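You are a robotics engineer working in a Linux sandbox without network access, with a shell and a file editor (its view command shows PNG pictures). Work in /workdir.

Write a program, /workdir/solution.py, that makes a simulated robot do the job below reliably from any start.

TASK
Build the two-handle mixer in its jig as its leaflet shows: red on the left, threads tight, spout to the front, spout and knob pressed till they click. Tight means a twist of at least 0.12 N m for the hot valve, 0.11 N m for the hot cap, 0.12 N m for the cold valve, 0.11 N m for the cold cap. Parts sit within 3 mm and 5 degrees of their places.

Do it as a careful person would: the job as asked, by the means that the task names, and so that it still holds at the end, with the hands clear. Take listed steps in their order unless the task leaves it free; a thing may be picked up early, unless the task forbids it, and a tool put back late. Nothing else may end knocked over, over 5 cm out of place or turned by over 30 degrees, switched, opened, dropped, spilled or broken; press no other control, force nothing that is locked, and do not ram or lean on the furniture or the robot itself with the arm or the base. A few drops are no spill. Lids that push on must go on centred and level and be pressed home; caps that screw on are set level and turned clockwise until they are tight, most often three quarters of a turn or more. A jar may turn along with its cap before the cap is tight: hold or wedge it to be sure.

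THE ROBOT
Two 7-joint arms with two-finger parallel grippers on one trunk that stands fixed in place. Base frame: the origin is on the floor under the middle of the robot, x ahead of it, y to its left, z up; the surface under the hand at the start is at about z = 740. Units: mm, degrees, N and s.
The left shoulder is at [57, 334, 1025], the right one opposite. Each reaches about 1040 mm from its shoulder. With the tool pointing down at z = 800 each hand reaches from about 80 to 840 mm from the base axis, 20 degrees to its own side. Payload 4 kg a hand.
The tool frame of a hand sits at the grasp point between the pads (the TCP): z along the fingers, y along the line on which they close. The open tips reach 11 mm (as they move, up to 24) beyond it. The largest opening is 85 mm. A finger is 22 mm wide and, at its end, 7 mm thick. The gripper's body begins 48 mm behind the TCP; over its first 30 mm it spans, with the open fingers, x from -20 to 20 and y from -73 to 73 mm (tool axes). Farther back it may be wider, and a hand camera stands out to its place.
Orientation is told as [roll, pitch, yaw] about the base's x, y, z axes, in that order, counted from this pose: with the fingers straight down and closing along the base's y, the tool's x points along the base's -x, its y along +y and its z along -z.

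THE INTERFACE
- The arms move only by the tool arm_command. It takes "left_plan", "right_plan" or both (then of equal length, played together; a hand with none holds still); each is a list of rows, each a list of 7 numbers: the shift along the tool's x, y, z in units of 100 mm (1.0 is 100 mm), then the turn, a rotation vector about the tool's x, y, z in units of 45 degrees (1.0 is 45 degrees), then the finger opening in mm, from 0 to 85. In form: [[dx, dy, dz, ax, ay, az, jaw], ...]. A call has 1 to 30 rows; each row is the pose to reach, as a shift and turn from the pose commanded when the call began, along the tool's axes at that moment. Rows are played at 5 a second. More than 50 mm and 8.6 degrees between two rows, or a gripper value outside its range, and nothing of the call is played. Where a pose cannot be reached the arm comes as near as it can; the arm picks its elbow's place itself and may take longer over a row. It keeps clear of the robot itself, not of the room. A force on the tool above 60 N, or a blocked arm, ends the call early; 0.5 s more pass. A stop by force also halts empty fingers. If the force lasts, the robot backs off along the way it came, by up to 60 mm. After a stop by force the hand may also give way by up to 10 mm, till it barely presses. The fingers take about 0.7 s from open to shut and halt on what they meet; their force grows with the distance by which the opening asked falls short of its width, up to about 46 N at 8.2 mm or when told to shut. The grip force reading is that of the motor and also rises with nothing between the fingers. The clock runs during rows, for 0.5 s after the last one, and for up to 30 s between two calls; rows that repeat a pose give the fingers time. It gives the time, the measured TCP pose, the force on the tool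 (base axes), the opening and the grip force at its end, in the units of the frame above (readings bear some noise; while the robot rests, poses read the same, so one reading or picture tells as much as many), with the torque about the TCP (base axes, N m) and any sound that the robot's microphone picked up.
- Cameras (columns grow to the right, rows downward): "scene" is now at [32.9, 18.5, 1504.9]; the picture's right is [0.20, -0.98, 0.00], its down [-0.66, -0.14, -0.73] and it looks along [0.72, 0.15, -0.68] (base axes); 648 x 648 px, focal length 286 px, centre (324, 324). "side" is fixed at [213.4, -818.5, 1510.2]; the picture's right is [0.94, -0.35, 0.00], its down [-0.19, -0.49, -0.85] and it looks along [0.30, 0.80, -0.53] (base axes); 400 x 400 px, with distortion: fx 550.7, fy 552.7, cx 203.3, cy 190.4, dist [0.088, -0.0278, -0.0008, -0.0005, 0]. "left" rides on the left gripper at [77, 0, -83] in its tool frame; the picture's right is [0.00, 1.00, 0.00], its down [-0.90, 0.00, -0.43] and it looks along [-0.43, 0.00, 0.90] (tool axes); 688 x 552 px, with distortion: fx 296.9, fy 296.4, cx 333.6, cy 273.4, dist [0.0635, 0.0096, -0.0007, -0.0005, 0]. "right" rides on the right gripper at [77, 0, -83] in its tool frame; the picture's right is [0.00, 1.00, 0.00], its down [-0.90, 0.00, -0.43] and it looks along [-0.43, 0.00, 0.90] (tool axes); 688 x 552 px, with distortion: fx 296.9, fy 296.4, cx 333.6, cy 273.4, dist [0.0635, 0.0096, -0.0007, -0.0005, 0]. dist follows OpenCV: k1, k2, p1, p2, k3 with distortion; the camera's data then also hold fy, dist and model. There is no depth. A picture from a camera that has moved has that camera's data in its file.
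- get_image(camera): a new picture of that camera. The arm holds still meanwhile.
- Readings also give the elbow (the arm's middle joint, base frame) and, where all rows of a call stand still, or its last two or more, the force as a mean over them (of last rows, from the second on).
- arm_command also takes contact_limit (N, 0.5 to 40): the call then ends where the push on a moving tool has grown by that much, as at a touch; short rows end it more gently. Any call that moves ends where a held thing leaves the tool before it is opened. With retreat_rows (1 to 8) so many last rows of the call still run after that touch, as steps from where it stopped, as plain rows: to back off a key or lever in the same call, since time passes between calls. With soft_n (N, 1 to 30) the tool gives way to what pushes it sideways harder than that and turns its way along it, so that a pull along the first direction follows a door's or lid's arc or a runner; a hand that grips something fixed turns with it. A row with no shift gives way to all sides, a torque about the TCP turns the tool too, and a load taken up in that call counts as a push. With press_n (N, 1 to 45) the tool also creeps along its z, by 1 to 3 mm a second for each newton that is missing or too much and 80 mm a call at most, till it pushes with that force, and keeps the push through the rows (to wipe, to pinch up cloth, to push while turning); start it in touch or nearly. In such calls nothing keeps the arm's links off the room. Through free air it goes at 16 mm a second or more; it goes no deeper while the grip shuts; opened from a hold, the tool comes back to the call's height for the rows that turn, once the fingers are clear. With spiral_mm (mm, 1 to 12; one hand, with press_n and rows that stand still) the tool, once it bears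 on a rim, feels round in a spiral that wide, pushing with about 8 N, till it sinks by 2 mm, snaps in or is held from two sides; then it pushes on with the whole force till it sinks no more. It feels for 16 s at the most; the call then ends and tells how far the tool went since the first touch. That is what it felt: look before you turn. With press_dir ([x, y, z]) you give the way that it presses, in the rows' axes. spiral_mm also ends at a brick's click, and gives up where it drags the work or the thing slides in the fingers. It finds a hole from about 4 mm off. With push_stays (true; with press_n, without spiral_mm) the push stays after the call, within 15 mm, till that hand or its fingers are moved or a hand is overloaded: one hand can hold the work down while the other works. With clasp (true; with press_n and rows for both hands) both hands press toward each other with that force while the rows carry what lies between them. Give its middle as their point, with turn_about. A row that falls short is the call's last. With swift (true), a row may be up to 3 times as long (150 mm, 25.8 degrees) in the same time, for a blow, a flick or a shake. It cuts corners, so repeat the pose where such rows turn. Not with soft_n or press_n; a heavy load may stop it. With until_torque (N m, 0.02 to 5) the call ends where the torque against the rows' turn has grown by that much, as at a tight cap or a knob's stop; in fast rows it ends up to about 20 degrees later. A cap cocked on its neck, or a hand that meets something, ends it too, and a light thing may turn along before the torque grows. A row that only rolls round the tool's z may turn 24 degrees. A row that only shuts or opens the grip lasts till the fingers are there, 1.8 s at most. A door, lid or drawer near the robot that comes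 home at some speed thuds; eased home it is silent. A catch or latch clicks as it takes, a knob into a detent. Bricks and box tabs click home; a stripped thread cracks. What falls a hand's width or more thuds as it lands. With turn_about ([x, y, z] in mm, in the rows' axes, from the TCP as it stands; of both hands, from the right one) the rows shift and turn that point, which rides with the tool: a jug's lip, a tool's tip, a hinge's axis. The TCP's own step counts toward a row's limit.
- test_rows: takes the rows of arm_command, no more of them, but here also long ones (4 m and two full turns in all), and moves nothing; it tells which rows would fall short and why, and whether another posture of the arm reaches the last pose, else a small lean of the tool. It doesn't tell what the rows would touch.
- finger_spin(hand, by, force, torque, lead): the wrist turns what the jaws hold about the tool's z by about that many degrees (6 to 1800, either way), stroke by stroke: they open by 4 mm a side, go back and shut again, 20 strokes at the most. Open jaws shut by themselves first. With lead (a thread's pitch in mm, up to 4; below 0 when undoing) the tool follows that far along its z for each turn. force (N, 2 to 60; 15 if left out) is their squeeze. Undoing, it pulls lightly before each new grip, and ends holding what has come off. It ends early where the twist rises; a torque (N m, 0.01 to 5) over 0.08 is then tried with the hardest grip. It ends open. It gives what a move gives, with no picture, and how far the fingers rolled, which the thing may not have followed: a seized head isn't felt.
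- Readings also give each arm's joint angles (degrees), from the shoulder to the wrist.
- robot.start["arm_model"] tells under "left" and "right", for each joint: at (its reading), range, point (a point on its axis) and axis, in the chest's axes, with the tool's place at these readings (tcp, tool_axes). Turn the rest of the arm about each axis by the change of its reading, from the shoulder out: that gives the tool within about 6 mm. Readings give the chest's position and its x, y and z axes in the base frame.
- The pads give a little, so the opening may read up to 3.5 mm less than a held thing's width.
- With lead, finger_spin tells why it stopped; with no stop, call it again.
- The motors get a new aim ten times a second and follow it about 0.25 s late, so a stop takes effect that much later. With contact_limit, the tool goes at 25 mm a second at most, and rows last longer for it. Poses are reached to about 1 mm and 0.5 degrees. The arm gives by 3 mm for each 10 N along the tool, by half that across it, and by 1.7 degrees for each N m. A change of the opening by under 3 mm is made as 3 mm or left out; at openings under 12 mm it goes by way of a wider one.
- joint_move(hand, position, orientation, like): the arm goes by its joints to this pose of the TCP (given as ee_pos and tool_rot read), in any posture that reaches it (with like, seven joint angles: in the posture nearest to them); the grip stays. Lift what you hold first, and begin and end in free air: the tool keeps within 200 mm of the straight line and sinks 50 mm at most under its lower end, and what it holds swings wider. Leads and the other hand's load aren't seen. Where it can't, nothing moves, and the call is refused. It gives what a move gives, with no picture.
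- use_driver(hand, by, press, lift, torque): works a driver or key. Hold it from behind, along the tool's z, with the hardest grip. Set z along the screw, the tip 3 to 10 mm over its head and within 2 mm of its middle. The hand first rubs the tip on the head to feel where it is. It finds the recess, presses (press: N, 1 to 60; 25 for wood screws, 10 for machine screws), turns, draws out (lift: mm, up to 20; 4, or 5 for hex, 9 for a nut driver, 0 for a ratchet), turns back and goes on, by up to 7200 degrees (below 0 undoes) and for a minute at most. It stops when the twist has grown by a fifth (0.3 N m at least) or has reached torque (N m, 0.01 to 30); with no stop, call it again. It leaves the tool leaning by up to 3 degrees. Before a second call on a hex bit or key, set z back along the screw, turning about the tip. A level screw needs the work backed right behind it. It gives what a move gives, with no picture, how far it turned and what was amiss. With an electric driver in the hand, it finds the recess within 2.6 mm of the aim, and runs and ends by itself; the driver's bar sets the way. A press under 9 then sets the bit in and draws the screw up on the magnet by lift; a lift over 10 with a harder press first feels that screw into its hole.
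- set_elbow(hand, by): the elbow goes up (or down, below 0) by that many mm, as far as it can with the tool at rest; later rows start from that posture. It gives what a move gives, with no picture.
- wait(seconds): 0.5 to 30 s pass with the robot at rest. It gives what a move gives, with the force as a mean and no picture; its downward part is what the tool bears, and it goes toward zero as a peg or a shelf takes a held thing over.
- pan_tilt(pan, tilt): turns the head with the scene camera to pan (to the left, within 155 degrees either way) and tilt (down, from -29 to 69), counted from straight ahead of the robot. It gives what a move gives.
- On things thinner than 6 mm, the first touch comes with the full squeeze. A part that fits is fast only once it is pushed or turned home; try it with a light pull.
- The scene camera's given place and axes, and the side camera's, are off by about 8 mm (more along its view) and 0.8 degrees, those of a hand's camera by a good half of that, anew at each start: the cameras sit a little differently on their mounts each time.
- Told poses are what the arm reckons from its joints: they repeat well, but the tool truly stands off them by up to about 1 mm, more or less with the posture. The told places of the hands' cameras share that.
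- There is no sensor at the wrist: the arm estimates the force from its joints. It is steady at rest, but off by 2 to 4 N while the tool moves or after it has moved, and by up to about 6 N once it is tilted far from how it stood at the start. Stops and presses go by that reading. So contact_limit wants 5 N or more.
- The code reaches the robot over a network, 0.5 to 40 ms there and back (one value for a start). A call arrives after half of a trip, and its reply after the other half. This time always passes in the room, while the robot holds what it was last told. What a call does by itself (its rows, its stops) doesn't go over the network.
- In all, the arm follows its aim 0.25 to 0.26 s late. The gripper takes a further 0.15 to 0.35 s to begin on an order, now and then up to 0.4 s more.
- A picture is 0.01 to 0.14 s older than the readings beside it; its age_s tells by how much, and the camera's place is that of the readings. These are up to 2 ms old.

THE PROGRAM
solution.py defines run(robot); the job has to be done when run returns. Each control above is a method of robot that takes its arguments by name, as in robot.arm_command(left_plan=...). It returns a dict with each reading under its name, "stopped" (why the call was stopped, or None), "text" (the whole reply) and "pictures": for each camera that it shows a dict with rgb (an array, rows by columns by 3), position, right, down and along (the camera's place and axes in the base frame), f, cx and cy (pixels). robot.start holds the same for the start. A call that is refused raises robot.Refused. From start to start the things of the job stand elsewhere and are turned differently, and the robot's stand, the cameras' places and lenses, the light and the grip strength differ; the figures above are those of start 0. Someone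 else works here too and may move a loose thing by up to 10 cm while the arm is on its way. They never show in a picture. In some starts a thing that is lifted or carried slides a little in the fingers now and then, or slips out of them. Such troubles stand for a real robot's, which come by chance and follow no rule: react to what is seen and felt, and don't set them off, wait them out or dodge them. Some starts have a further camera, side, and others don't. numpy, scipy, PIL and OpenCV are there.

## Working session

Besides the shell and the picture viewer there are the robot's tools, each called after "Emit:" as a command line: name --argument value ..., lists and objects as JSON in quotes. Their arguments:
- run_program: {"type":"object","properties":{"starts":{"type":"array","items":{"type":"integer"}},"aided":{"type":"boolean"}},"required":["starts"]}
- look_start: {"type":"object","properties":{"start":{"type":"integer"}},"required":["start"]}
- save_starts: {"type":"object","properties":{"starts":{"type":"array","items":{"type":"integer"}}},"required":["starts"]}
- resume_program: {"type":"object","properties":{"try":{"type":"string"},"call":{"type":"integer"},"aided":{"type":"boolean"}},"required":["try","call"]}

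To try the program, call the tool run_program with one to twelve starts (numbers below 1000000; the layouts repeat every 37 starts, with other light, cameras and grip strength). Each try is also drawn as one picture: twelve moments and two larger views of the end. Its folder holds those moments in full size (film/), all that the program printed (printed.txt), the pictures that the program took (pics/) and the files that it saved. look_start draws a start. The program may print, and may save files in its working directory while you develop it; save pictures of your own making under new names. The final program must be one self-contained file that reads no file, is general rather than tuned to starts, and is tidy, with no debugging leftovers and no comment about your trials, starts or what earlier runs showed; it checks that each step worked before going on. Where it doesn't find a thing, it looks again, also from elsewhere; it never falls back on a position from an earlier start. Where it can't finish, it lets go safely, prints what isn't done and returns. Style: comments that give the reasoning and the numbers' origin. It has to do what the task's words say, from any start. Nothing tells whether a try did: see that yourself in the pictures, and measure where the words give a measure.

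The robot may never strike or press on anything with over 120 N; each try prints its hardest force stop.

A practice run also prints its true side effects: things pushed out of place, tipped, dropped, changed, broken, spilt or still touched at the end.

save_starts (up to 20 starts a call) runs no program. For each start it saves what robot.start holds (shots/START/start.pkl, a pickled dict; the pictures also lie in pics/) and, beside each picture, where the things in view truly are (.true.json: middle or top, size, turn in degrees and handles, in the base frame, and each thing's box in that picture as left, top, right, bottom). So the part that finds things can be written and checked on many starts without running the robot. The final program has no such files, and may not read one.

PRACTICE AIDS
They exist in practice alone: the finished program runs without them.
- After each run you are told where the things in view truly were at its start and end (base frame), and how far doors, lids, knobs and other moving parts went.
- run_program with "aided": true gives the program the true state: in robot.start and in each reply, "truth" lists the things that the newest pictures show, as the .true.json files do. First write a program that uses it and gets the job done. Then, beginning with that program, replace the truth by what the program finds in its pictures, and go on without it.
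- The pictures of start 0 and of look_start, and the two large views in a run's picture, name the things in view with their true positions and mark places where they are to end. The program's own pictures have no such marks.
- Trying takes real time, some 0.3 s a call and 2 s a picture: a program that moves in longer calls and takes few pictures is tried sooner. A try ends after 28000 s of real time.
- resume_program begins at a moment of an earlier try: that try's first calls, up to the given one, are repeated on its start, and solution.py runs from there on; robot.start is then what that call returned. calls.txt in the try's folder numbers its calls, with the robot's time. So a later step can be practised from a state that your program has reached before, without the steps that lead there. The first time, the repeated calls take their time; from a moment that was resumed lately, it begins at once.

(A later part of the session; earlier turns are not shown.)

```bash
cd /workdir && cat src/c_arm.py src/d_scene.py
```

```text
# ------------------------------------------------------------------------------------------
# The arms.
# ------------------------------------------------------------------------------------------
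FINGERS_DOWN = np.diag([-1.0, 1.0, -1.0, 1.0])
ROW_SHIFT, ROW_TURN, ROWS = 40.0, 8.0, 30  # a little inside the stated limits
OPEN = 85.0
LOWEST_ELBOW = 1030.0  # three rows may lower it by 150 mm, and it meets the table at 810
TOUCH = 8.0  # N: twice the error of the force reading on a moving tool


class Trouble(Exception):
    """A step went otherwise than planned; it may be tried again."""


def tool_pose(position, camera_side, lean=(0.0, 0.0, 0.0)):
    """The fingers down and the camera towards a heading, then leant by a rotation vector."""
    return shifted(*position) @ turned(lean) @ turned(Z, camera_side + 180) @ FINGERS_DOWN


def side_and_lean(tool):
    lean = swing(-Z, tool[:3, 2])
    return heading(lean[:3, :3].T @ tool[:3, 0]), rotation_vector(lean)


def backed_off(tool, distance):
    return tool @ shifted(z=-distance)


def raised(pose, height):
    return shifted(z=height) @ pose


class Arm:
    def __init__(self, robot, readings, name):
        self.robot, self.readings, self.name = robot, readings, name
        self.side = 1 if name == "left" else -1
        model = readings["arm_model"][name]
        shoulder, elbow, wrist = np.array(model["point"])[[1, 3, 5]]
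        self.shoulder = shoulder + readings["chest position"]
        self.upper_arm, self.forearm, self.hand = np.linalg.norm(
            [elbow - shoulder, wrist - elbow, model["tcp"] - wrist], axis=1)
        self.stretch = self.upper_arm + self.forearm - 14  # a straight elbow stalls the arm
        self.mount, self.mount_doubt = np.eye(4), 6.0  # the camera's error, till it is known
        self.aim, self.jaw = self.pose, OPEN  # what the arm was told last; rows count from there
        self.at_work = False  # from a grip till the next move away

    def call(self, control, **arguments):
        try:
            reply = getattr(self.robot, control)(**arguments)
        except self.robot.Refused as refusal:
            raise Trouble(f"a call was refused: {refusal}") from None
        self.readings.update(reply)
        if any(line.startswith("heard") and ("snap" in line or "click" in line)
               for line in reply["text"].splitlines()):
            self.readings["clicked"] = True
        return reply

    def reading(self, name):
        return np.array(self.readings[f"{self.name}_{name}"], float)

    @property
    def gap(self):
        return float(self.reading("finger_gap"))

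    @property
    def pose(self):
        roll, pitch, yaw = self.reading("tool_rot")
        return (shifted(*self.reading("ee_pos")) @ turned(Z, yaw) @ turned(Y, pitch)
                @ turned(X, roll) @ FINGERS_DOWN)

    def look(self):
        return View(self.call("get_image", camera=self.name)["pictures"][self.name], self)

    # What the arm can reach, reckoned with its elbow up.
    def span(self, tool):
        """From the shoulder to the wrist."""
        return tool[:3, 3] - self.hand * tool[:3, 2] - self.shoulder

    def roll(self, tool):
        """About the last joint's angle: 0 with the camera on the side away from the shoulder."""
        return wrap(side_and_lean(tool)[0] - heading(self.span(tool)))

    def effort(self, tool):
        """0 for an easy pose, about 1 close to a joint's end, infinite beyond."""
        span = self.span(tool)
        length = np.linalg.norm(span)
        lean = angle(tool[:3, 2], -Z)
        if not 330 < length < self.stretch or lean > 92 or span[0] < 120:
            return np.inf
        out = span / length
        along = (self.upper_arm ** 2 - self.forearm ** 2 + length ** 2) / (2 * length)
        elbow = along * out + np.sqrt(self.upper_arm ** 2 - along ** 2) * unit(Z - out[2] * out)
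        bend = angle(span - elbow, tool[:3, 2])  # joint 6 ends at 117, joint 7 at 175
        near = np.array([(length - self.stretch) / 40, (bend - 110) / 20,
                         (abs(self.roll(tool)) - 155 + lean / 3) / 60]) + 1
        return np.inf if near.max() > 1 else float((np.maximum(near, 0) ** 2).sum())

    def drawn_in(self, tool):
        """The pose, moved level towards the shoulder as far as the arm's length asks."""
        span = self.span(tool)
        level = span * [1, 1, 0]
        excess = np.linalg.norm(level) - np.sqrt(max(self.stretch ** 2 - span[2] ** 2, 0))
        return shifted(*-max(excess, 0) * unit(level)) @ tool

    def way(self, start, goal, step=ROW_SHIFT):
        """Poses from start to goal, the wrist rolling the way round that its last joint can."""
        (side, lean), (goal_side, goal_lean) = side_and_lean(start), side_and_lean(goal)
        twist = wrap(goal_side - side)
        roll = self.roll(start)
        if abs(roll) > 150:  # which end of its range the joint is at, only the reading tells
            roll = -self.side * self.reading("joint angles")[6]
        roll += twist + wrap(heading(self.span(start)) - heading(self.span(goal)))
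        if abs(roll - self.roll(goal)) > 180 and abs(twist) > 10:
            twist -= 360 * np.sign(roll - self.roll(goal))
        shift = goal[:3, 3] - start[:3, 3]
        count = int(max(np.linalg.norm(shift) / step,
                        (abs(twist) + np.linalg.norm(goal_lean - lean)) / ROW_TURN)) + 1
        return [tool_pose(start[:3, 3] + t * shift, side + t * twist, lean + t * (goal_lean - lean))
                for t in np.arange(1, count + 1) / count]

    # Moves.
    def play(self, poses, **options):
        """Go through the poses. Returns why the arm stopped early, or None."""
        for first in range(0, len(poses), ROWS):
            steps = [inv(self.aim) @ pose for pose in poses[first:first + ROWS]]
            rows = [[*(step[:3, 3] / 100).tolist(), *(rotation_vector(step) / 45).tolist(),
                     float(self.jaw)] for step in steps]
            reply = self.call("arm_command", **{f"{self.name}_plan": rows}, **options)
            stopped = reply["stopped"] or ("out of reach" if "out of reach" in reply["text"] else None)
            self.note_aim(self.aim @ steps[-1], stopped or "press_n" in options)
            if "left the tool" in (stopped or ""):
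                raise Trouble("the part slipped out of the fingers")
            if stopped:
                return stopped
        return None

    def note_aim(self, told, changed):
        """The tool ends at random within about 1 mm of its aim, so the readings correct the
        reckoned aim only little by little, unless the call has changed it. They don't while
        the fingers are at work: a fixed part draws the tool off an aim that stays as it was."""
        off = inv(told) @ self.pose
        shift, turn = off[:3, 3], rotation_vector(off)
        astray = np.linalg.norm(shift) > 2.5 or np.linalg.norm(turn) > 1.5
        share = 1 if changed else 0 if self.at_work else 1 if astray else 0.25
        self.aim = told @ shifted(*share * shift) @ turned(turn, share)

    def follow(self, poses):
        stopped = self.play(poses)
        if stopped:
            raise Trouble(f"the {self.name} arm stopped: {stopped}")

    def move(self, goal, step=ROW_SHIFT):
        self.at_work = False
        self.follow(self.way(self.aim, goal, step))

    def sweep(self, poses):
        """Go through poses in free air. A hand that leans far draws the elbow down to the table,
        so it goes a few rows at a time and the elbow is raised in between."""
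        for leaning, run in itertools.groupby(poses, lambda pose: angle(pose[:3, 2], -Z) > 50):
            for rows in itertools.batched(run, 3 if leaning else ROWS):
                self.follow(rows)
                if self.reading("elbow")[2] < LOWEST_ELBOW:
                    self.call("set_elbow", hand=self.name, by=120)

    def feel(self, goal):
        """Go slowly towards the goal till something is touched. Returns how far short it ends.
        The force reading may end the move in free air, so a touch has to repeat."""
        direction = unit(goal[:3, 3] - self.aim[:3, 3])
        for _ in range(6):
            before = self.pose[:3, 3]
            stopped = self.play(self.way(self.aim, goal, 10), contact_limit=TOUCH)
            if not stopped or direction @ (self.pose[:3, 3] - before) < 1.0:
                break
        return direction @ (goal[:3, 3] - self.pose[:3, 3])

    def grip(self, jaw):
        self.jaw, self.at_work = min(jaw, OPEN), True
        self.play([self.aim])

    @property
    def push(self):
        return self.reading("ft_force")[2]

    @property
    def bending(self):
        """How far the tool gives way, upward and outward, for each newton that it pushes down
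        with (as read off the told poses under load)."""
        return 0.55 * Z + 0.17 * unit(self.span(self.aim) * [1, 1, 0])

    @property
    def downward(self):
        return (self.aim[:3, :3].T @ -Z).tolist()

    def press(self, force, point):
        """Push straight down with this force for a moment. The rows keep the fingertips over the
        point while the arm bends, so that they don't drag the part sideways."""
        tips = apply(self.pose, tip_reach(self.gap) * Z)
        back = (point - tips - (force - self.push) * self.bending) * [1, 1, 0]
        self.play([shifted(*back * (1 - 0.7 ** k) / (1 - 0.7 ** 8)) @ self.aim for k in range(1, 9)],
                  press_n=force, press_dir=self.downward)

    def spiral(self, width):
        self.play([self.aim] * 6, press_n=12, press_dir=self.downward, spiral_mm=width)

    def ease(self, at_rest):
        """Take the push off, lest the arm spring forward when the fingers open. at_rest: the
        push that was read in free air."""
        for _ in range(3):
            if self.push - at_rest > 4:
                self.move(shifted(*(self.push - at_rest) * self.bending) @ self.aim, 5)
                self.aim = self.pose


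# ------------------------------------------------------------------------------------------
# What stands where, and how near the hand may come to it.
# ------------------------------------------------------------------------------------------
AMPLE = 15.0  # a clearance beyond this is no better
HIGHEST_WAY = 1030.0  # keeps the wrist under the shelf, which hangs at z = 1390


def find_board(view):
    """The work frame from the head's picture, to about 15 mm, or None. The board is the one
    large thing on the table that is bluer than the grey room (blue to red: 1.45 times)."""
    cell = 5.0
    ratio = (view.rgb[..., 2] + 3.0) / (view.rgb[..., 0] + 3.0)
    blue = np.pad((ratio > 1.25 * np.median(ratio))[1:-1, 1:-1], 1)  # nothing beyond the border
    grid = np.stack(np.meshgrid(np.arange(200, 1150, cell), np.arange(-800, 800, cell), [0.0],
                                indexing="ij"), -1)[:, :, 0]
    size = ((BOARD_HIGH - BOARD_LOW) / cell).astype(int)
    best, work = 0.7, None  # the parts on it hide up to a fifth of it
    for yaw in range(-30, 31):
        plane = shifted(z=TABLE_TOP + BOARD_THICKNESS) @ turned(Z, yaw)
        votes = view.sample(blue, view.project(apply(plane, grid))).astype(float)
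        share = ndimage.gaussian_filter(ndimage.uniform_filter(votes, size, mode="constant"), 2)
        if share.max() > best:
            middle = grid[np.unravel_index(share.argmax(), share.shape)]
            best, work = share.max(), plane @ shifted(*middle[:2] - (BOARD_LOW + BOARD_HIGH) / 2)
    return work


class Scene:
    def __init__(self, work):
        self.work = work
        self.loose = []  # in the base frame
        # Till the tall spout is found, it is taken to point every way from its stand.
        self.keep_out = [Thing("spout", work @ shifted(*SPOUT_STAND) @ turned(Z, turn))
                         for turn in range(0, 360, 45)]
        # In the work frame, so that they go along if the board slides:
        self.board = Thing("board", np.eye(4), BOARD)
        self.fixtures = {name: Thing(name, np.eye(4), shape) for name, shape in FIXTURES.items()}
        self.mounted = {}

    def placed(self, *things):
        return [thing.at(self.work @ thing.pose) for thing in things]

    @property
    def fixed(self):
        return self.placed(*self.fixtures.values(), *self.mounted.values())

    def things(self, but=None):
        return [thing for thing in self.fixed + self.loose if not but or thing.tag is not but.tag]

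    def obstacles(self, but=None):
        if any(thing.kind == "spout" for thing in self.loose):
            self.keep_out = []
        clouds = [thing.cloud for thing in self.things(but) + self.keep_out]
        return np.vstack(clouds + [apply(self.work, LEAFLET)])

    def floor(self, points, margin=0.0):
        """The height of the board or of the table under the points."""
        xy = apply(inv(self.work), points)[..., :2]
        on_board = ((xy > BOARD_LOW - margin) & (xy < BOARD_HIGH + margin)).all(-1)
        return self.work[2, 3] - BOARD_THICKNESS * ~on_board


CORNERS = np.array(list(itertools.product((0, 1), repeat=3)))


def box_corners(boxes):
    return boxes[:, CORNERS, (0, 1, 2)].reshape(-1, 3)


def hand_clearance(tool, boxes, points):
    """The least distance from the hand to the points, up to AMPLE."""
    local = tool[:3, :3].T @ points.T - (tool[:3, 3] @ tool[:3, :3])[:, None]
    local[1] = np.abs(local[1])
    least = AMPLE
    for low, high in boxes:
        near = local[:, (local[2] > low[2] - least) & (local[2] < high[2] + least)
                     & (local[0] > low[0] - least) & (local[0] < high[0] + least)]
        outside = np.maximum(low[:, None] - near, near - high[:, None]).clip(0)
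        least = np.sqrt((outside * outside).sum(0).min(initial=least ** 2))
    return least


def floor_clearance(scene, tool, boxes):
    corners = apply(tool, box_corners(both_halves(boxes)))
    return (corners[:, 2] - scene.floor(corners, margin=8)).min()


def travel(arm, scene, goal, load=None):
    """Up, across and down to the goal, as low as is clear of everything. load: the held thing,
    in the tool's frame."""
    start, points = arm.aim, scene.obstacles()
    boxes, nearest = hand_boxes(max(arm.jaw, arm.gap)), cKDTree(points)

    def room(tool):
        least = min(hand_clearance(tool, boxes, points), floor_clearance(scene, tool, boxes) / 2)
        if load:
            cloud = apply(tool, load.cloud)
            least = min(least, (cloud[:, 2].min() - scene.work[2, 3]) / 2,
                        nearest.query(cloud, distance_upper_bound=AMPLE)[0].min())
        return least

    def clear(tool):
        """12 mm of room on the way; near its ends, about as much as they have themselves."""
        return room(tool) > min(12, *(
            there - 3 + np.abs(apply(tool, [CAMERA_IN_TOOL, Z]) - ends).max() / 10
            for ends, there in limits))

    def passable(*legs):
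        return all(clear(arm.drawn_in(pose)) for leg in legs for pose in arm.way(*leg, 12))

    def way_out(end):
        """The end itself, or a pose farther back if the hand is under something there."""
        outs = (backed_off(end, back) for back in (0, 40, 80))
        return next((out for out in outs if passable((out, raised(out, 100)), (end, out))), end)

    limits = [(apply(end, [CAMERA_IN_TOOL, Z]), room(end)) for end in (start, goal)]
    first, last = way_out(start), way_out(goal)
    for height in np.arange(min(first[2, 3], last[2, 3], HIGHEST_WAY - 1), HIGHEST_WAY, 15):
        up, over = (arm.drawn_in(raised(end, max(height - end[2, 3], 0))) for end in (first, last))
        if passable((up, over), (first, up), (over, last)):
            break
    else:
        raise Trouble(f"no clear way for the {arm.name} hand")
    stops = [start, first, up, over, last, goal]
    arm.sweep([arm.drawn_in(pose) for a, b in zip(stops, stops[1:]) if np.abs(a - b).max() > 1e-6
               for pose in arm.way(a, b, 30 if load else ROW_SHIFT)])


def viewpoints(arms, scene, point, distance, count, subject=None):
    """Up to count poses of one arm that aim at the point from well different directions.
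    The camera sees the tool's axis from 50 mm beyond the TCP on, between the open fingers."""
    points, boxes = scene.obstacles(), hand_boxes(OPEN)
    screens = scene.things(subject) if subject else []
    options = []
    for arm in arms:
        back = unit((arm.shoulder - point) * [1, 1, 0])
        for lean, around in [(0, 0), (15, 0)] + list(itertools.product((25, 40), (-50, 0, 50))):
            tip = lean * np.cross(Z, apply(turned(Z, around), back))
            for roll in range(-135, 136, 45):
                tool = backed_off(tool_pose(point, heading(-back) + roll, tip), distance)
                cost = arm.effort(tool) + lean / 40 + np.linalg.norm(point - arm.shoulder) / 100
                if (cost < np.inf and hand_clearance(tool, boxes, points) >= AMPLE
                        and floor_clearance(scene, tool, boxes) > AMPLE):
                    eye = apply(tool, CAMERA_IN_TOOL)
                    if subject:
                        cost += 4 * screened(subject.sample, eye, screens).mean()
                    options.append((cost, arm, tool, unit(eye - point)))
    chosen = []
    while options and len(chosen) < count:
        chosen.append(min(options, key=lambda option: option[0] + sum(
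            3 * np.exp(-(angle(option[3], other[3]) / 30) ** 2) for other in chosen)))
        options = [option for option in options
                   if option[1] is chosen[0][1] and option is not chosen[-1]]
    return [(arm, tool) for _, arm, tool, _ in chosen]


def calibrate(arm, scene, views):
    """Fit the camera's place on the hand, and the board's place on the table, to the fixtures
    in the views. Returns how well the ports fit in the end."""
    work = scene.work
    board = apply(work, np.mgrid[-80:160:10, -300:300:10, :1].reshape(3, -1).T)
    arm.board_colour = np.median(np.vstack(
        [view.sample(view.rgb, view.project(board[view.shows(board)])) for view in views]), 0)
    spread = np.array([3, 3, 6, 0.5, 0.5, 0.5, 20, 20, 2])

    def frame(x):
        return work @ shifted(*x[6:8]) @ turned(Z, x[8])

    def mount(x):
        return shifted(*x[:3]) @ turned(x[3:6])

    def to_camera(x, view):
        return inv(view.told @ mount(x)) @ frame(x)

    def update(x):
        arm.mount, scene.work = mount(x), frame(x)
        return scene.work

    def misses(x):
        return np.r_[x / spread, np.ravel([view.pixels(apply(to_camera(x, view), point)) - seen
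                                           for view, point, seen in sightings]) / 2]

    # The small round fixtures, each sought by itself, bring the fit near; all edges finish it.
    x = np.zeros(len(spread))
    for reach in (40, 14):
        sightings = []
        for view, mark in itertools.product(views, scene.fixed[:6]):
            if view.shows(mark.centre, 20):
                (score,), (pose,) = slide(mark.shape, mark.pose[None], [view], reach)
                if score > 0.2:
                    sightings.append((view, mark.shape.centre, view.project(mark.at(pose).centre)))
        x = least_squares(misses, x, loss="soft_l1", x_scale=spread).x
        update(x)
    solve(scene.fixtures.values(), views, to_camera, x, spread, (4, 3, 3, 2, 1.5, 1.5), update,
          scene.fixed + scene.keep_out)
    arm.mount_doubt = 2.0
    return min(agreement(port, views, scene.fixed) for port in scene.fixed[:2])


def track(scene, views, load=()):
    """Refit the work frame: the board is loose, and the arm's reckoning errs with its posture."""
    work = scene.work
    centred = [thing for thing in scene.mounted.values() if thing.kind.endswith(("valve", "cap"))]

    def frame(x):
        return work @ shifted(*x[:2]) @ turned(Z, x[2])

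    x = solve([*scene.fixtures.values(), *centred], views,
              lambda x, view: inv(view.camera) @ frame(x), np.zeros(3), (1, 1, 0.05),
              (5, 3, 2, 1.5), frame, scene.things() + list(load))
    scene.work = frame(x)
```

```bash
cd /workdir && cat src/f_plan.py src/g_steps.py zdev.py
```

```text
# ------------------------------------------------------------------------------------------
# Choosing how to take a part. The pads always close across its axis; the hand may come in along
# that axis or at a slant to it. A slant brings far places within reach, and it stands a lying
# part up: the hand leans one way to take it and the other way to set it down.
# ------------------------------------------------------------------------------------------
class Grip(NamedTuple):
    narrow: float        # the part's width between the pads, from
    wide: float          # to
    low: float           # the stretch of its axis that the pads may cover, from
    high: float          # to
    slant: float = 180   # the most that the hand may slant from that axis
    play: float = 10     # how much wider the fingers open
    cost: float = 0


VALVE_GRIP = Grip(22, 25.4, 14, 30, play=8)  # across the flats, or the corners if it lies
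CAP_GRIP = Grip(24, 24, 2, 12)
GRIPS = {
    "hot valve": [VALVE_GRIP],
    "cold valve": [VALVE_GRIP],
    "shroud": [Grip(38.5, 41.5, 17, 31)],
    "handle": [Grip(30, 41, 4, 12, slant=15, play=7)],  # between the arms, which centre it
    "hot cap": [CAP_GRIP],
    "cold cap": [CAP_GRIP],
    "rod": [Grip(10, 10, 80, 86, slant=40), Grip(5, 5, 55, 69, play=14, cost=0.5)],
    "knob": [Grip(15, 15, 3, 15)],
    "ring": [Grip(42, 42, 4, 14, play=8)],
    "spout": [Grip(18, 18, 60, 80, play=14), Grip(18, 18, 85, 105, play=14)],
}
SLANTS = [0, 5, -5, 15, -15, *range(10, 181, 10), *range(-170, 0, 10)]
APPROACH, LIFT = 40.0, 35.0  # LIFT frees a part from the deepest holder


@cache
def grasps(grip, slant):
    """Tool poses in a part's frame that close along its y axis, with their costs, best first.
    A grasp is good if the grip's stretch lies 4 mm or more inside the pads' edges."""
    line, tip = np.linspace(grip.low * Z, grip.high * Z, 9), tip_reach(grip.narrow)
    found = []
    for depth, aside in itertools.product(np.arange(1, 14, 1.5), (0, -3, 3, -6, 6)):
        tool = (shifted(*line[4]) @ turned(Y, slant) @ FINGERS_DOWN
                @ shifted(aside, 0, depth - tip))
        x, _, z = apply(inv(tool), line).T
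        hold = np.clip(np.minimum(PAD_HALF_WIDTH - abs(x), tip - z) / 4, 0, 1).mean()
        if hold > 0.35 and abs(slant) <= grip.slant and not (aside and abs(slant) < 20):
            found.append((grip.cost + 3 * (1 - hold) + abs(aside) / 30, tool))
    return sorted(found, key=lambda pair: pair[0])


@cache
def gripping_hand(grip):
    """The open hand and the shut pads, whose tips reach farthest."""
    return np.vstack([hand_boxes(grip.wide + grip.play), hand_boxes(grip.narrow)[:1]])


def spun(pose, turns):
    return [pose @ turned(Z, turn) for turn in turns]


def gripping_frames(part):
    """The part's frame, turned about its axis to each way in which the pads can close on it."""
    if part.kind == "handle":
        return spun(part.pose, range(45, 360, 90))
    if "valve" in part.kind and tilt(part.pose) < 45:
        return spun(part.pose, range(30, 360, 60))
    level = heading(part.pose[2, :3])  # at this turn the y axis is level
    return spun(part.pose, level + np.arange(0, 360, 10))


def any_hold(part):
    """A grip and its frames for a part that only has to be fetched out of an awkward place: the
    pads close on it level, from any side, as if it were a drum standing there."""
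    usual = GRIPS[part.kind][0]
    middle, cloud = apply(part.pose, (usual.low + usual.high) / 2 * Z), part.cloud
    radii = np.linalg.norm((cloud - middle)[:, :2], axis=1)
    heights = cloud[radii < 36, 2]
    grip = Grip(7, round(2 * radii[radii < 36].max()), 3, round(min(np.ptp(heights) - 3, 14)), 65)
    return [grip], spun(shifted(*middle[:2], heights.min()), range(0, 360, 15))


def strain(arm, tool, rise):
    """How awkward the pose is, with the moves straight up and straight back from it."""
    lean = angle(tool[:3, 2], -Z)
    if lean > 92:
        return np.inf
    effort = max(map(arm.effort, (tool, raised(tool, rise), backed_off(tool, APPROACH))))
    return effort + (lean / 50) ** 2 + abs(tool[1, 3] - arm.shoulder[1]) / 1000


def crowding(scene, points, tool, grip, rise):
    """A cost that grows as the hand, open or shut, comes near the floor or the points, at this
    pose or on the way straight up from it."""
    boxes = gripping_hand(grip)
    floor, room = floor_clearance(scene, tool, boxes), AMPLE
    for height in np.arange(0, rise, 25):
        if floor > 0.8 and room > 1:
            room = min(room, hand_clearance(raised(tool, height), boxes, points))
    return 1 / floor + 4 / room if floor > 0.8 and room > 1 else np.inf


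def spares(part, tool, grip):
    """Whether the hand comes in and shuts without touching the part anywhere but in the grip."""
    cloud, wide_open = part.cloud, hand_boxes(grip.wide + grip.play)
    checks = [(0, hand_boxes(grip.wide + 2), 0.3), (0, wide_open, 1), (20, wide_open, 1),
              (0, wide_open[4:], 8), (APPROACH, wide_open[4:], 8)]
    return all(hand_clearance(backed_off(tool, back), boxes, cloud) > least
               for back, boxes, least in checks)


class Berths:
    """Places where a part may be set down: frames with their z axis along the part's, each with
    a cost. rise is how far above them the way down begins. With front, it matters where the
    part's x axis ends up."""

    def __init__(self, frames, costs, rise, front=None):
        self.frames, self.rise, self.front = frames, rise, front
        self.costs = np.broadcast_to(costs, len(frames))

    def misfit(self, pose):
        return 0 if self.front is None else (angle(pose[:3, 0], self.front) / 40) ** 2

    def ranked(self, arm, grasp):
        """The reachable frames with their costs, cheapest first. The camera should look down on
        the work, since it guides the last millimetres."""
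        found = []
        for frame, cost in zip(self.frames, self.costs):
            tool = frame @ grasp
            cost += strain(arm, tool, self.rise)
            if cost < np.inf:
                glance = angle(apply(tool, CAMERA_IN_TOOL) - tool[:3, 3], Z)
                found.append((cost + max(glance - 55, 0) / 30, frame))
        return sorted(found, key=lambda pair: pair[0])


def usable(ranked, extra_cost, slack):
    """The ranked frames with their extra cost added, but for those that can't be near the best."""
    found, best = [], np.inf
    for cost, frame in ranked:
        if cost < best + slack:
            cost += extra_cost(frame)
            best = min(best, cost)
            found += [(cost, frame)] * bool(cost < np.inf)
    return found


class Plan(NamedTuple):
    cost: float
    arm: Arm
    grip: Grip
    grasp: np.ndarray  # the tool in either of the next two frames
    take: np.ndarray
    put: np.ndarray


def plan_move(arms, scene, part, berths, hold=None):
    """The easiest way for one of the arms to bring the part to one of the berths, or None.
    hold: other grips and frames than its usual ones."""
    points = scene.obstacles(part)
    here = points[np.linalg.norm(points - part.centre, axis=1) < 300]
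    there = points[cKDTree([frame[:3, 3] for frame in berths.frames]).query(points)[0] < 300]
    grips, frames = hold or (GRIPS[part.kind], gripping_frames(part))
    options = []
    for arm, grip, slant in itertools.product(arms, grips, SLANTS):
        for _, grasp in grasps(grip, slant)[:1]:
            takes = sorted(((strain(arm, frame @ grasp, LIFT)
                             + angle(frame[:3, :3] @ grasp[:3, 0], arm.pose[:3, 0]) / 400, frame)
                            for frame in frames), key=lambda pair: pair[0])
            puts = takes[0][0] < np.inf and berths.ranked(arm, grasp)
            if puts:
                options.append((takes[0][0] + puts[0][0], arm, grip, slant, takes, puts))
    # Clearances take long to reckon, so the search ends with the first few good plans.
    plans, slack = [], 3 * (berths.front is not None)
    for bound, arm, grip, slant, takes, puts in sorted(options, key=lambda option: option[0]):
        found = []
        for grasp_cost, grasp in grasps(grip, slant):
            if len(found) == 3 or any(bound + grasp_cost + 0.5 > plan.cost for plan in plans):
                break

            def taking(frame):
                cost = crowding(scene, here, frame @ grasp, grip, LIFT)
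                return cost if cost < np.inf and spares(part, frame @ grasp, grip) else np.inf

            good_takes = usable(takes, taking, slack)
            good_puts = good_takes and usable(
                puts, lambda frame: crowding(scene, there, frame @ grasp, grip, berths.rise), slack)
            pairs = [Plan(grasp_cost + take_cost + put_cost
                          + berths.misfit(put @ inv(take) @ part.pose), arm, grip, grasp, take, put)
                     for (take_cost, take), (put_cost, put) in itertools.product(good_takes, good_puts)]
            found += sorted(pairs, key=lambda plan: plan.cost)[:1]
        plans += sorted(found, key=lambda plan: plan.cost)[:1]
        if len(plans) == 5:
            break
    return min(plans, key=lambda plan: plan.cost, default=None)


# ------------------------------------------------------------------------------------------
# The leaflet's steps. Heights are those of a part's lower end above the board.
# ------------------------------------------------------------------------------------------
class Step(NamedTuple):
    name: str
    kind: str
    x: float
    y: float
    home: float          # its height in the end
    entry: float         # the top of what it goes into, onto or past
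    proud: float = 0.0   # how far above home it comes to rest before it is screwed or pressed
    pitch: float = 0.0   # of its thread
    clicks: bool = False


ROD_FOOT = 39.5
STEPS = [
    Step("hot valve", "hot valve", 0, PORT_Y, 58, PORT_TOP, 4.5, 1.5),
    Step("cold valve", "cold valve", 0, -PORT_Y, 58, PORT_TOP, 4.5, 1.5),
    Step("hot shroud", "shroud", 0, PORT_Y, PLATE_TOP, 125),
    Step("cold shroud", "shroud", 0, -PORT_Y, PLATE_TOP, 125),
    Step("hot handle", "handle", 0, PORT_Y, 96, 125),
    Step("cold handle", "handle", 0, -PORT_Y, 96, 125),
    Step("hot cap", "hot cap", 0, PORT_Y, 116, 125, 3.1, 1.0),
    Step("cold cap", "cold cap", 0, -PORT_Y, 116, 125, 3.1, 1.0),
    Step("rod", "rod", GUIDE_X, 0, ROD_FOOT, GUIDE_TOP),
    Step("knob", "knob", GUIDE_X, 0, 126, 134.5, 1.5, clicks=True),
    Step("ring", "ring", 0, 0, PLATE_TOP, 112),
    Step("spout", "spout", 0, 0, 59.5, HUB_TOP, 1.5, clicks=True),
]
HOVER = 10.0  # above the entry
# The rod has play in its guide: it stands upright, or leans about this point by up to 2.5 degrees.
ROD_PIVOT, ROD_LEAN = np.array([GUIDE_X, 0, 51]), 2.5
SPOUT_TOP_GRIP = Grip(18, 18, 101, 125, slant=30, play=16)  # the pads reach into the bend


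def seat_berths(step, scene):
    """The seat, in all the turns that the hand may have there. The handles' arms end square to
    the body. The ring may slide down the hub for the last bit, as the fingers have little room."""
    seat = scene.work @ shifted(step.x, step.y, step.home + step.proud)
    turns = {"handle": range(45, 360, 90), "ring": range(0, 360, 5)}.get(step.kind, range(0, 360, 10))
    drops = (0, 6, 12, 18) if step.kind == "ring" else (0,)
    return Berths([frame for drop in drops for frame in spun(raised(seat, drop), turns)],
                  np.repeat(drops, len(turns)) / 10, step.entry + HOVER - step.home - step.proud,
                  -scene.work[:3, 0] if step.kind == "spout" else None)


def free_spots(scene, part):
    """Points on the board with room for the part and the fingers, the handiest first."""
    grid = np.mgrid[-80:121:20, -300:301:20, :1].reshape(3, -1).T
    edge = np.minimum(grid[:, :2] - BOARD_LOW, BOARD_HIGH - grid[:, :2]).min(1)
    spots = apply(scene.work, grid)
    room = np.minimum(cKDTree(scene.obstacles(part)[:, :2]).query(spots[:, :2])[0], edge + 15)
    cost = (np.maximum(part.shape.radius + 35 - room, 0) * 20 + 2 * grid[:, 0]
            + np.abs(spots[:, 1]))
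    return spots[np.argsort(cost)]


def rest_berths(scene, part):
    """Ways to set the part down at a free spot: upright if it stands so, else on its side."""
    spots = free_spots(scene, part)
    other = next(spot for spot in spots if np.linalg.norm(spot - spots[0]) > 120)
    middle = shifted(z=-part.shape.centre[2])
    radius = part.shape.high[1]
    lies = [(shifted(z=radius) @ ON_SIDE @ turned(Z, turn) @ middle, 2) for turn in (0, 180)]
    if part.kind in ("shroud", "handle", "hot cap", "cold cap", "knob", "ring"):
        lies = lies * (part.kind != "handle") + [(UPRIGHT, 0)]
    options = [(shifted(*spot) @ turned(Z, turn) @ lie, cost + extra) for lie, cost in lies
               for spot, extra in ((spots[0], 0), (other, 1)) for turn in range(0, 360, 30)]
    return Berths(*zip(*options), LIFT)


def plan_step(arms, scene, part, step, takers):
    """A plan by which one of the takers brings the part to its seat, and True; or else to where
    it can be taken better, and False. The plan is None if they can't get at the part."""
    seat = seat_berths(step, scene)
    plan = plan_move(takers, scene, part, seat)
    if plan:
        return plan, True
    rest = rest_berths(scene, part)
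    for _ in range(5):
        plan = plan_move(takers, scene, part, rest)
        if not plan:
            break
        if plan_move(arms, scene, part.at(plan.put @ inv(plan.take) @ part.pose), seat):
            return plan, False
        rest.costs = rest.costs + [3 * (angle(frame[:3, 2], plan.put[:3, 2]) < 40)
                                   for frame in rest.frames]
    nearby = Berths(spun(shifted(*free_spots(scene, part)[0]), range(0, 360, 30)), 0, LIFT)
    return plan_move(takers, scene, part, nearby, any_hold(part)), False


def plan_turning(arms, scene, part, grip, start_turns, multiple, most):
    """The arm, its grasp in the part's frame and the longest clockwise stroke that it can make,
    as a multiple of so many degrees. The stroke may begin at any of the start turns."""
    points = scene.obstacles(part)
    points = points[np.linalg.norm(points - part.centre, axis=1) < 250]
    part_points = points[np.linalg.norm(points - part.centre, axis=1) < 40]
    options = []
    for slant in (0, 5, -5, 10, -10, 15, -15, 20, -20, 30, -30):
        roomy = [(cost + crowding(scene, part_points, part.pose @ grasp, grip, 1), grasp)
                 for cost, grasp in grasps(grip, slant)]
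        grasp_cost, grasp = min(roomy, key=lambda pair: pair[0])
        tools = np.array(spun(part.pose, range(0, 360, 10))) @ grasp
        free = np.array([crowding(scene, points, tool, grip, 1) < np.inf for tool in tools])
        for arm in arms:
            efforts = np.array([max(arm.effort(tool), arm.effort(backed_off(tool, APPROACH)))
                                for tool in tools])
            for start in start_turns:
                order = (start // 10 - np.arange(most // 10 + 1)) % 36
                count = np.cumprod((free & (efforts < 1.1))[order]).sum()
                stroke = 10 * (count - 1) // multiple * multiple
                if stroke >= 30:
                    options.append((grasp_cost + efforts[order[:count]].mean() + abs(slant) / 20
                                    + 1.5 * most / stroke, arm, turned(Z, start) @ grasp, stroke))
    if not options:
        raise Trouble(f"the hands can't get at the {part.kind}")
    return min(options, key=lambda option: option[0])[1:]


def plan_knob_press(arms, scene, knob):
    """The arm, and its pose with one corner of the shut fingertips on the middle of the knob's
    top. Pressed on its rim, the knob cocks and jams on the rod."""
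    top = apply(knob.pose, knob.shape.high[2] * Z)
    points, boxes, options = scene.obstacles(knob), hand_boxes(0), []
    corners = box_corners(both_halves(boxes[:1]))
    for arm, side, lean in itertools.product(arms, range(45, 360, 90), (12, 16, 20, 25)):
        back = unit((arm.shoulder - top) * [1, 1, 0])
        tool = tool_pose(top, heading(back) + side, lean * np.cross(Z, back))
        tool = tool @ shifted(*-corners[apply(tool, corners)[:, 2].argmin()])
        room = max(hand_clearance(tool, boxes, points), 0.1)
        options.append((strain(arm, tool, LIFT) + lean / 10 + 4 / room, arm, tool))
    cost, arm, tool = min(options, key=lambda option: option[0])
    if cost == np.inf:
        raise Trouble("the hands can't get at the knob")
    return arm, tool


def plan_spout_press(arms, scene, spout, poses):
    """The arm and its grasp on the top of the riser, good for the spout at both poses."""
    points, grip, options = scene.obstacles(spout), SPOUT_TOP_GRIP, []
    for slant, flip in itertools.product(range(-20, 21, 5), (0, 180)):
        flipped = ((cost, turned(Z, flip) @ grasp) for cost, grasp in grasps(grip, slant))
        good = (pair for pair in flipped if spares(spout.at(np.eye(4)), pair[1], grip))
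        for (cost, grasp), arm in itertools.product(itertools.islice(good, 1), arms):
            cost += sum(strain(arm, pose @ grasp, 1) + crowding(scene, points, pose @ grasp, grip, 1)
                        for pose in poses)
            options.append((cost + abs(slant) / 10, arm, grasp))
    cost, arm, grasp = min(options, key=lambda option: option[0])
    if cost == np.inf:
        raise Trouble("the hands can't get at the spout")
    return arm, grasp


# ---- development harness (not part of the final file) ----
import pickle as _pk, time as _tm, traceback as _tb, resource as _rs
np.set_printoptions(precision=1, suppress=True, linewidth=200, legacy='1.25')
_run, _print = run, print
def _unpack(fn,upto):
    T=[]; f=open(fn,'rb')
    while len(T)<upto: T.append(_pk.load(f))
    return T
def _decoded(r): return dict(r,pictures={c:dict(p,rgb=cv2.imdecode(p['rgb'],1)) for c,p in r['pictures'].items()})
class _Proxy:
    def __init__(s, robot, tape=None):
        s._r=robot; s.Refused=robot.Refused; s.log=open('log.txt','w'); s.f=open('tape.pkl','wb'); s.n=0; s.old=tape or []
        s.start=_decoded(s.old[0][2]) if s.old else robot.start
        s.record('start',{},s.start); s.t0=_tm.process_time(); s.now=0; s.w0=_tm.time()
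    def record(s,name,kw,r):
        pics={c:dict(p,rgb=cv2.imencode('.png',np.ascontiguousarray(p['rgb']),[cv2.IMWRITE_PNG_COMPRESSION,1])[1]) for c,p in (r.get('pictures') or {}).items()}
        _pk.dump((name,kw,dict(r,pictures=pics)),s.f); s.f.flush(); s.n+=1
    def __getattr__(s, name):
        def call(**kw):
            while s.n<len(s.old) and s.old[s.n][0]=='dev': s.record('dev',s.old[s.n][1],_decoded(s.old[s.n][2]))
            n=s.n
            if n<len(s.old):
                if s.old[n][0]!=name: raise SystemExit(f'tape differs at {n}: {name} / {s.old[n][0]}')
                r=_decoded(s.old[n][2])
            else:
                if s.now>_BUDGET: raise SystemExit('budget')
                r=getattr(s._r,name)(**kw)
            s.now=r.get('time_s',s.now)
            s.record(name,kw,r)
            h=kw.get('hand') or kw.get('camera') or ('left' if 'left_plan' in kw else 'right')
            if h in ('left','right') and h+'_ee_pos' in r:
                notes=[l[:110] for l in r['text'].split('\n') if not l.startswith(('left_','right_','time_s','chest','head pan','stops so')) and 'joints allow' not in l]
                rows=kw.get(h+'_plan',[]); o={k:v for k,v in kw.items() if not k.endswith('_plan') and k not in('hand','camera','press_dir')}
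                s.log.write(f"{n} t{r['time_s']} w{_tm.time()-s.w0:.0f} {h[0].upper()} {name[:5]}{len(rows) or ''} {o or ''} {r[h+'_ee_pos']} {r[h+'_tool_rot']} F{r[h+'_ft_force']} T{r[h+'_torque'][2]} g{r[h+'_finger_gap']} q{[round(q) for q in r[h+'_joint angles']]} e{[round(q) for q in r[h+'_elbow']]} {notes or ''}\n".replace(', ',','))
                if _SPY and 'truth' in r and n>=len(s.old) and rows and 885<r[h+'_ee_pos'][2]<900 and rows[-1][6] in (0,34) and 23<r[h+'_finger_gap']<35.5 and not 25<r[h+'_finger_gap']<33.3:
                    p=s._r.get_image(camera=h); s.record('dev',{'camera':h},p)
                    s.log.write(f"## {[(t['name'][:6],t['centre'][1:],t['yaw']) for t in p['truth'] if t['name'] in ('cross handle','hot valve','cold valve','hot cap','cold cap') and abs(t['centre'][1]-r[h+'_ee_pos'][1])<30]}\n")
            else: s.log.write(f'{n} {name} {r["text"][:300]!r}\n')
            s.log.flush(); return r
        return call
_NOMINAL=True; _RESUME=None; _BUDGET=2000; _SPY=True
def run(robot):
    global print
    P=_Proxy(robot,_unpack(_RESUME[0],_RESUME[1]+1) if _RESUME else None)
    def print(*a,**k):
        P.log.write('# '+' '.join(map(str,a))+'\n'); P.log.flush(); lines.append(' '.join(map(str,a)))
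    lines=[]
    try: _run(P)
    except BaseException: print(_tb.format_exc())
    _print(lines[-1][-300:] if lines else '', f'| cpu {_tm.process_time()-P.t0:.0f}s {_rs.getrusage(0).ru_maxrss//1024}MB')
```

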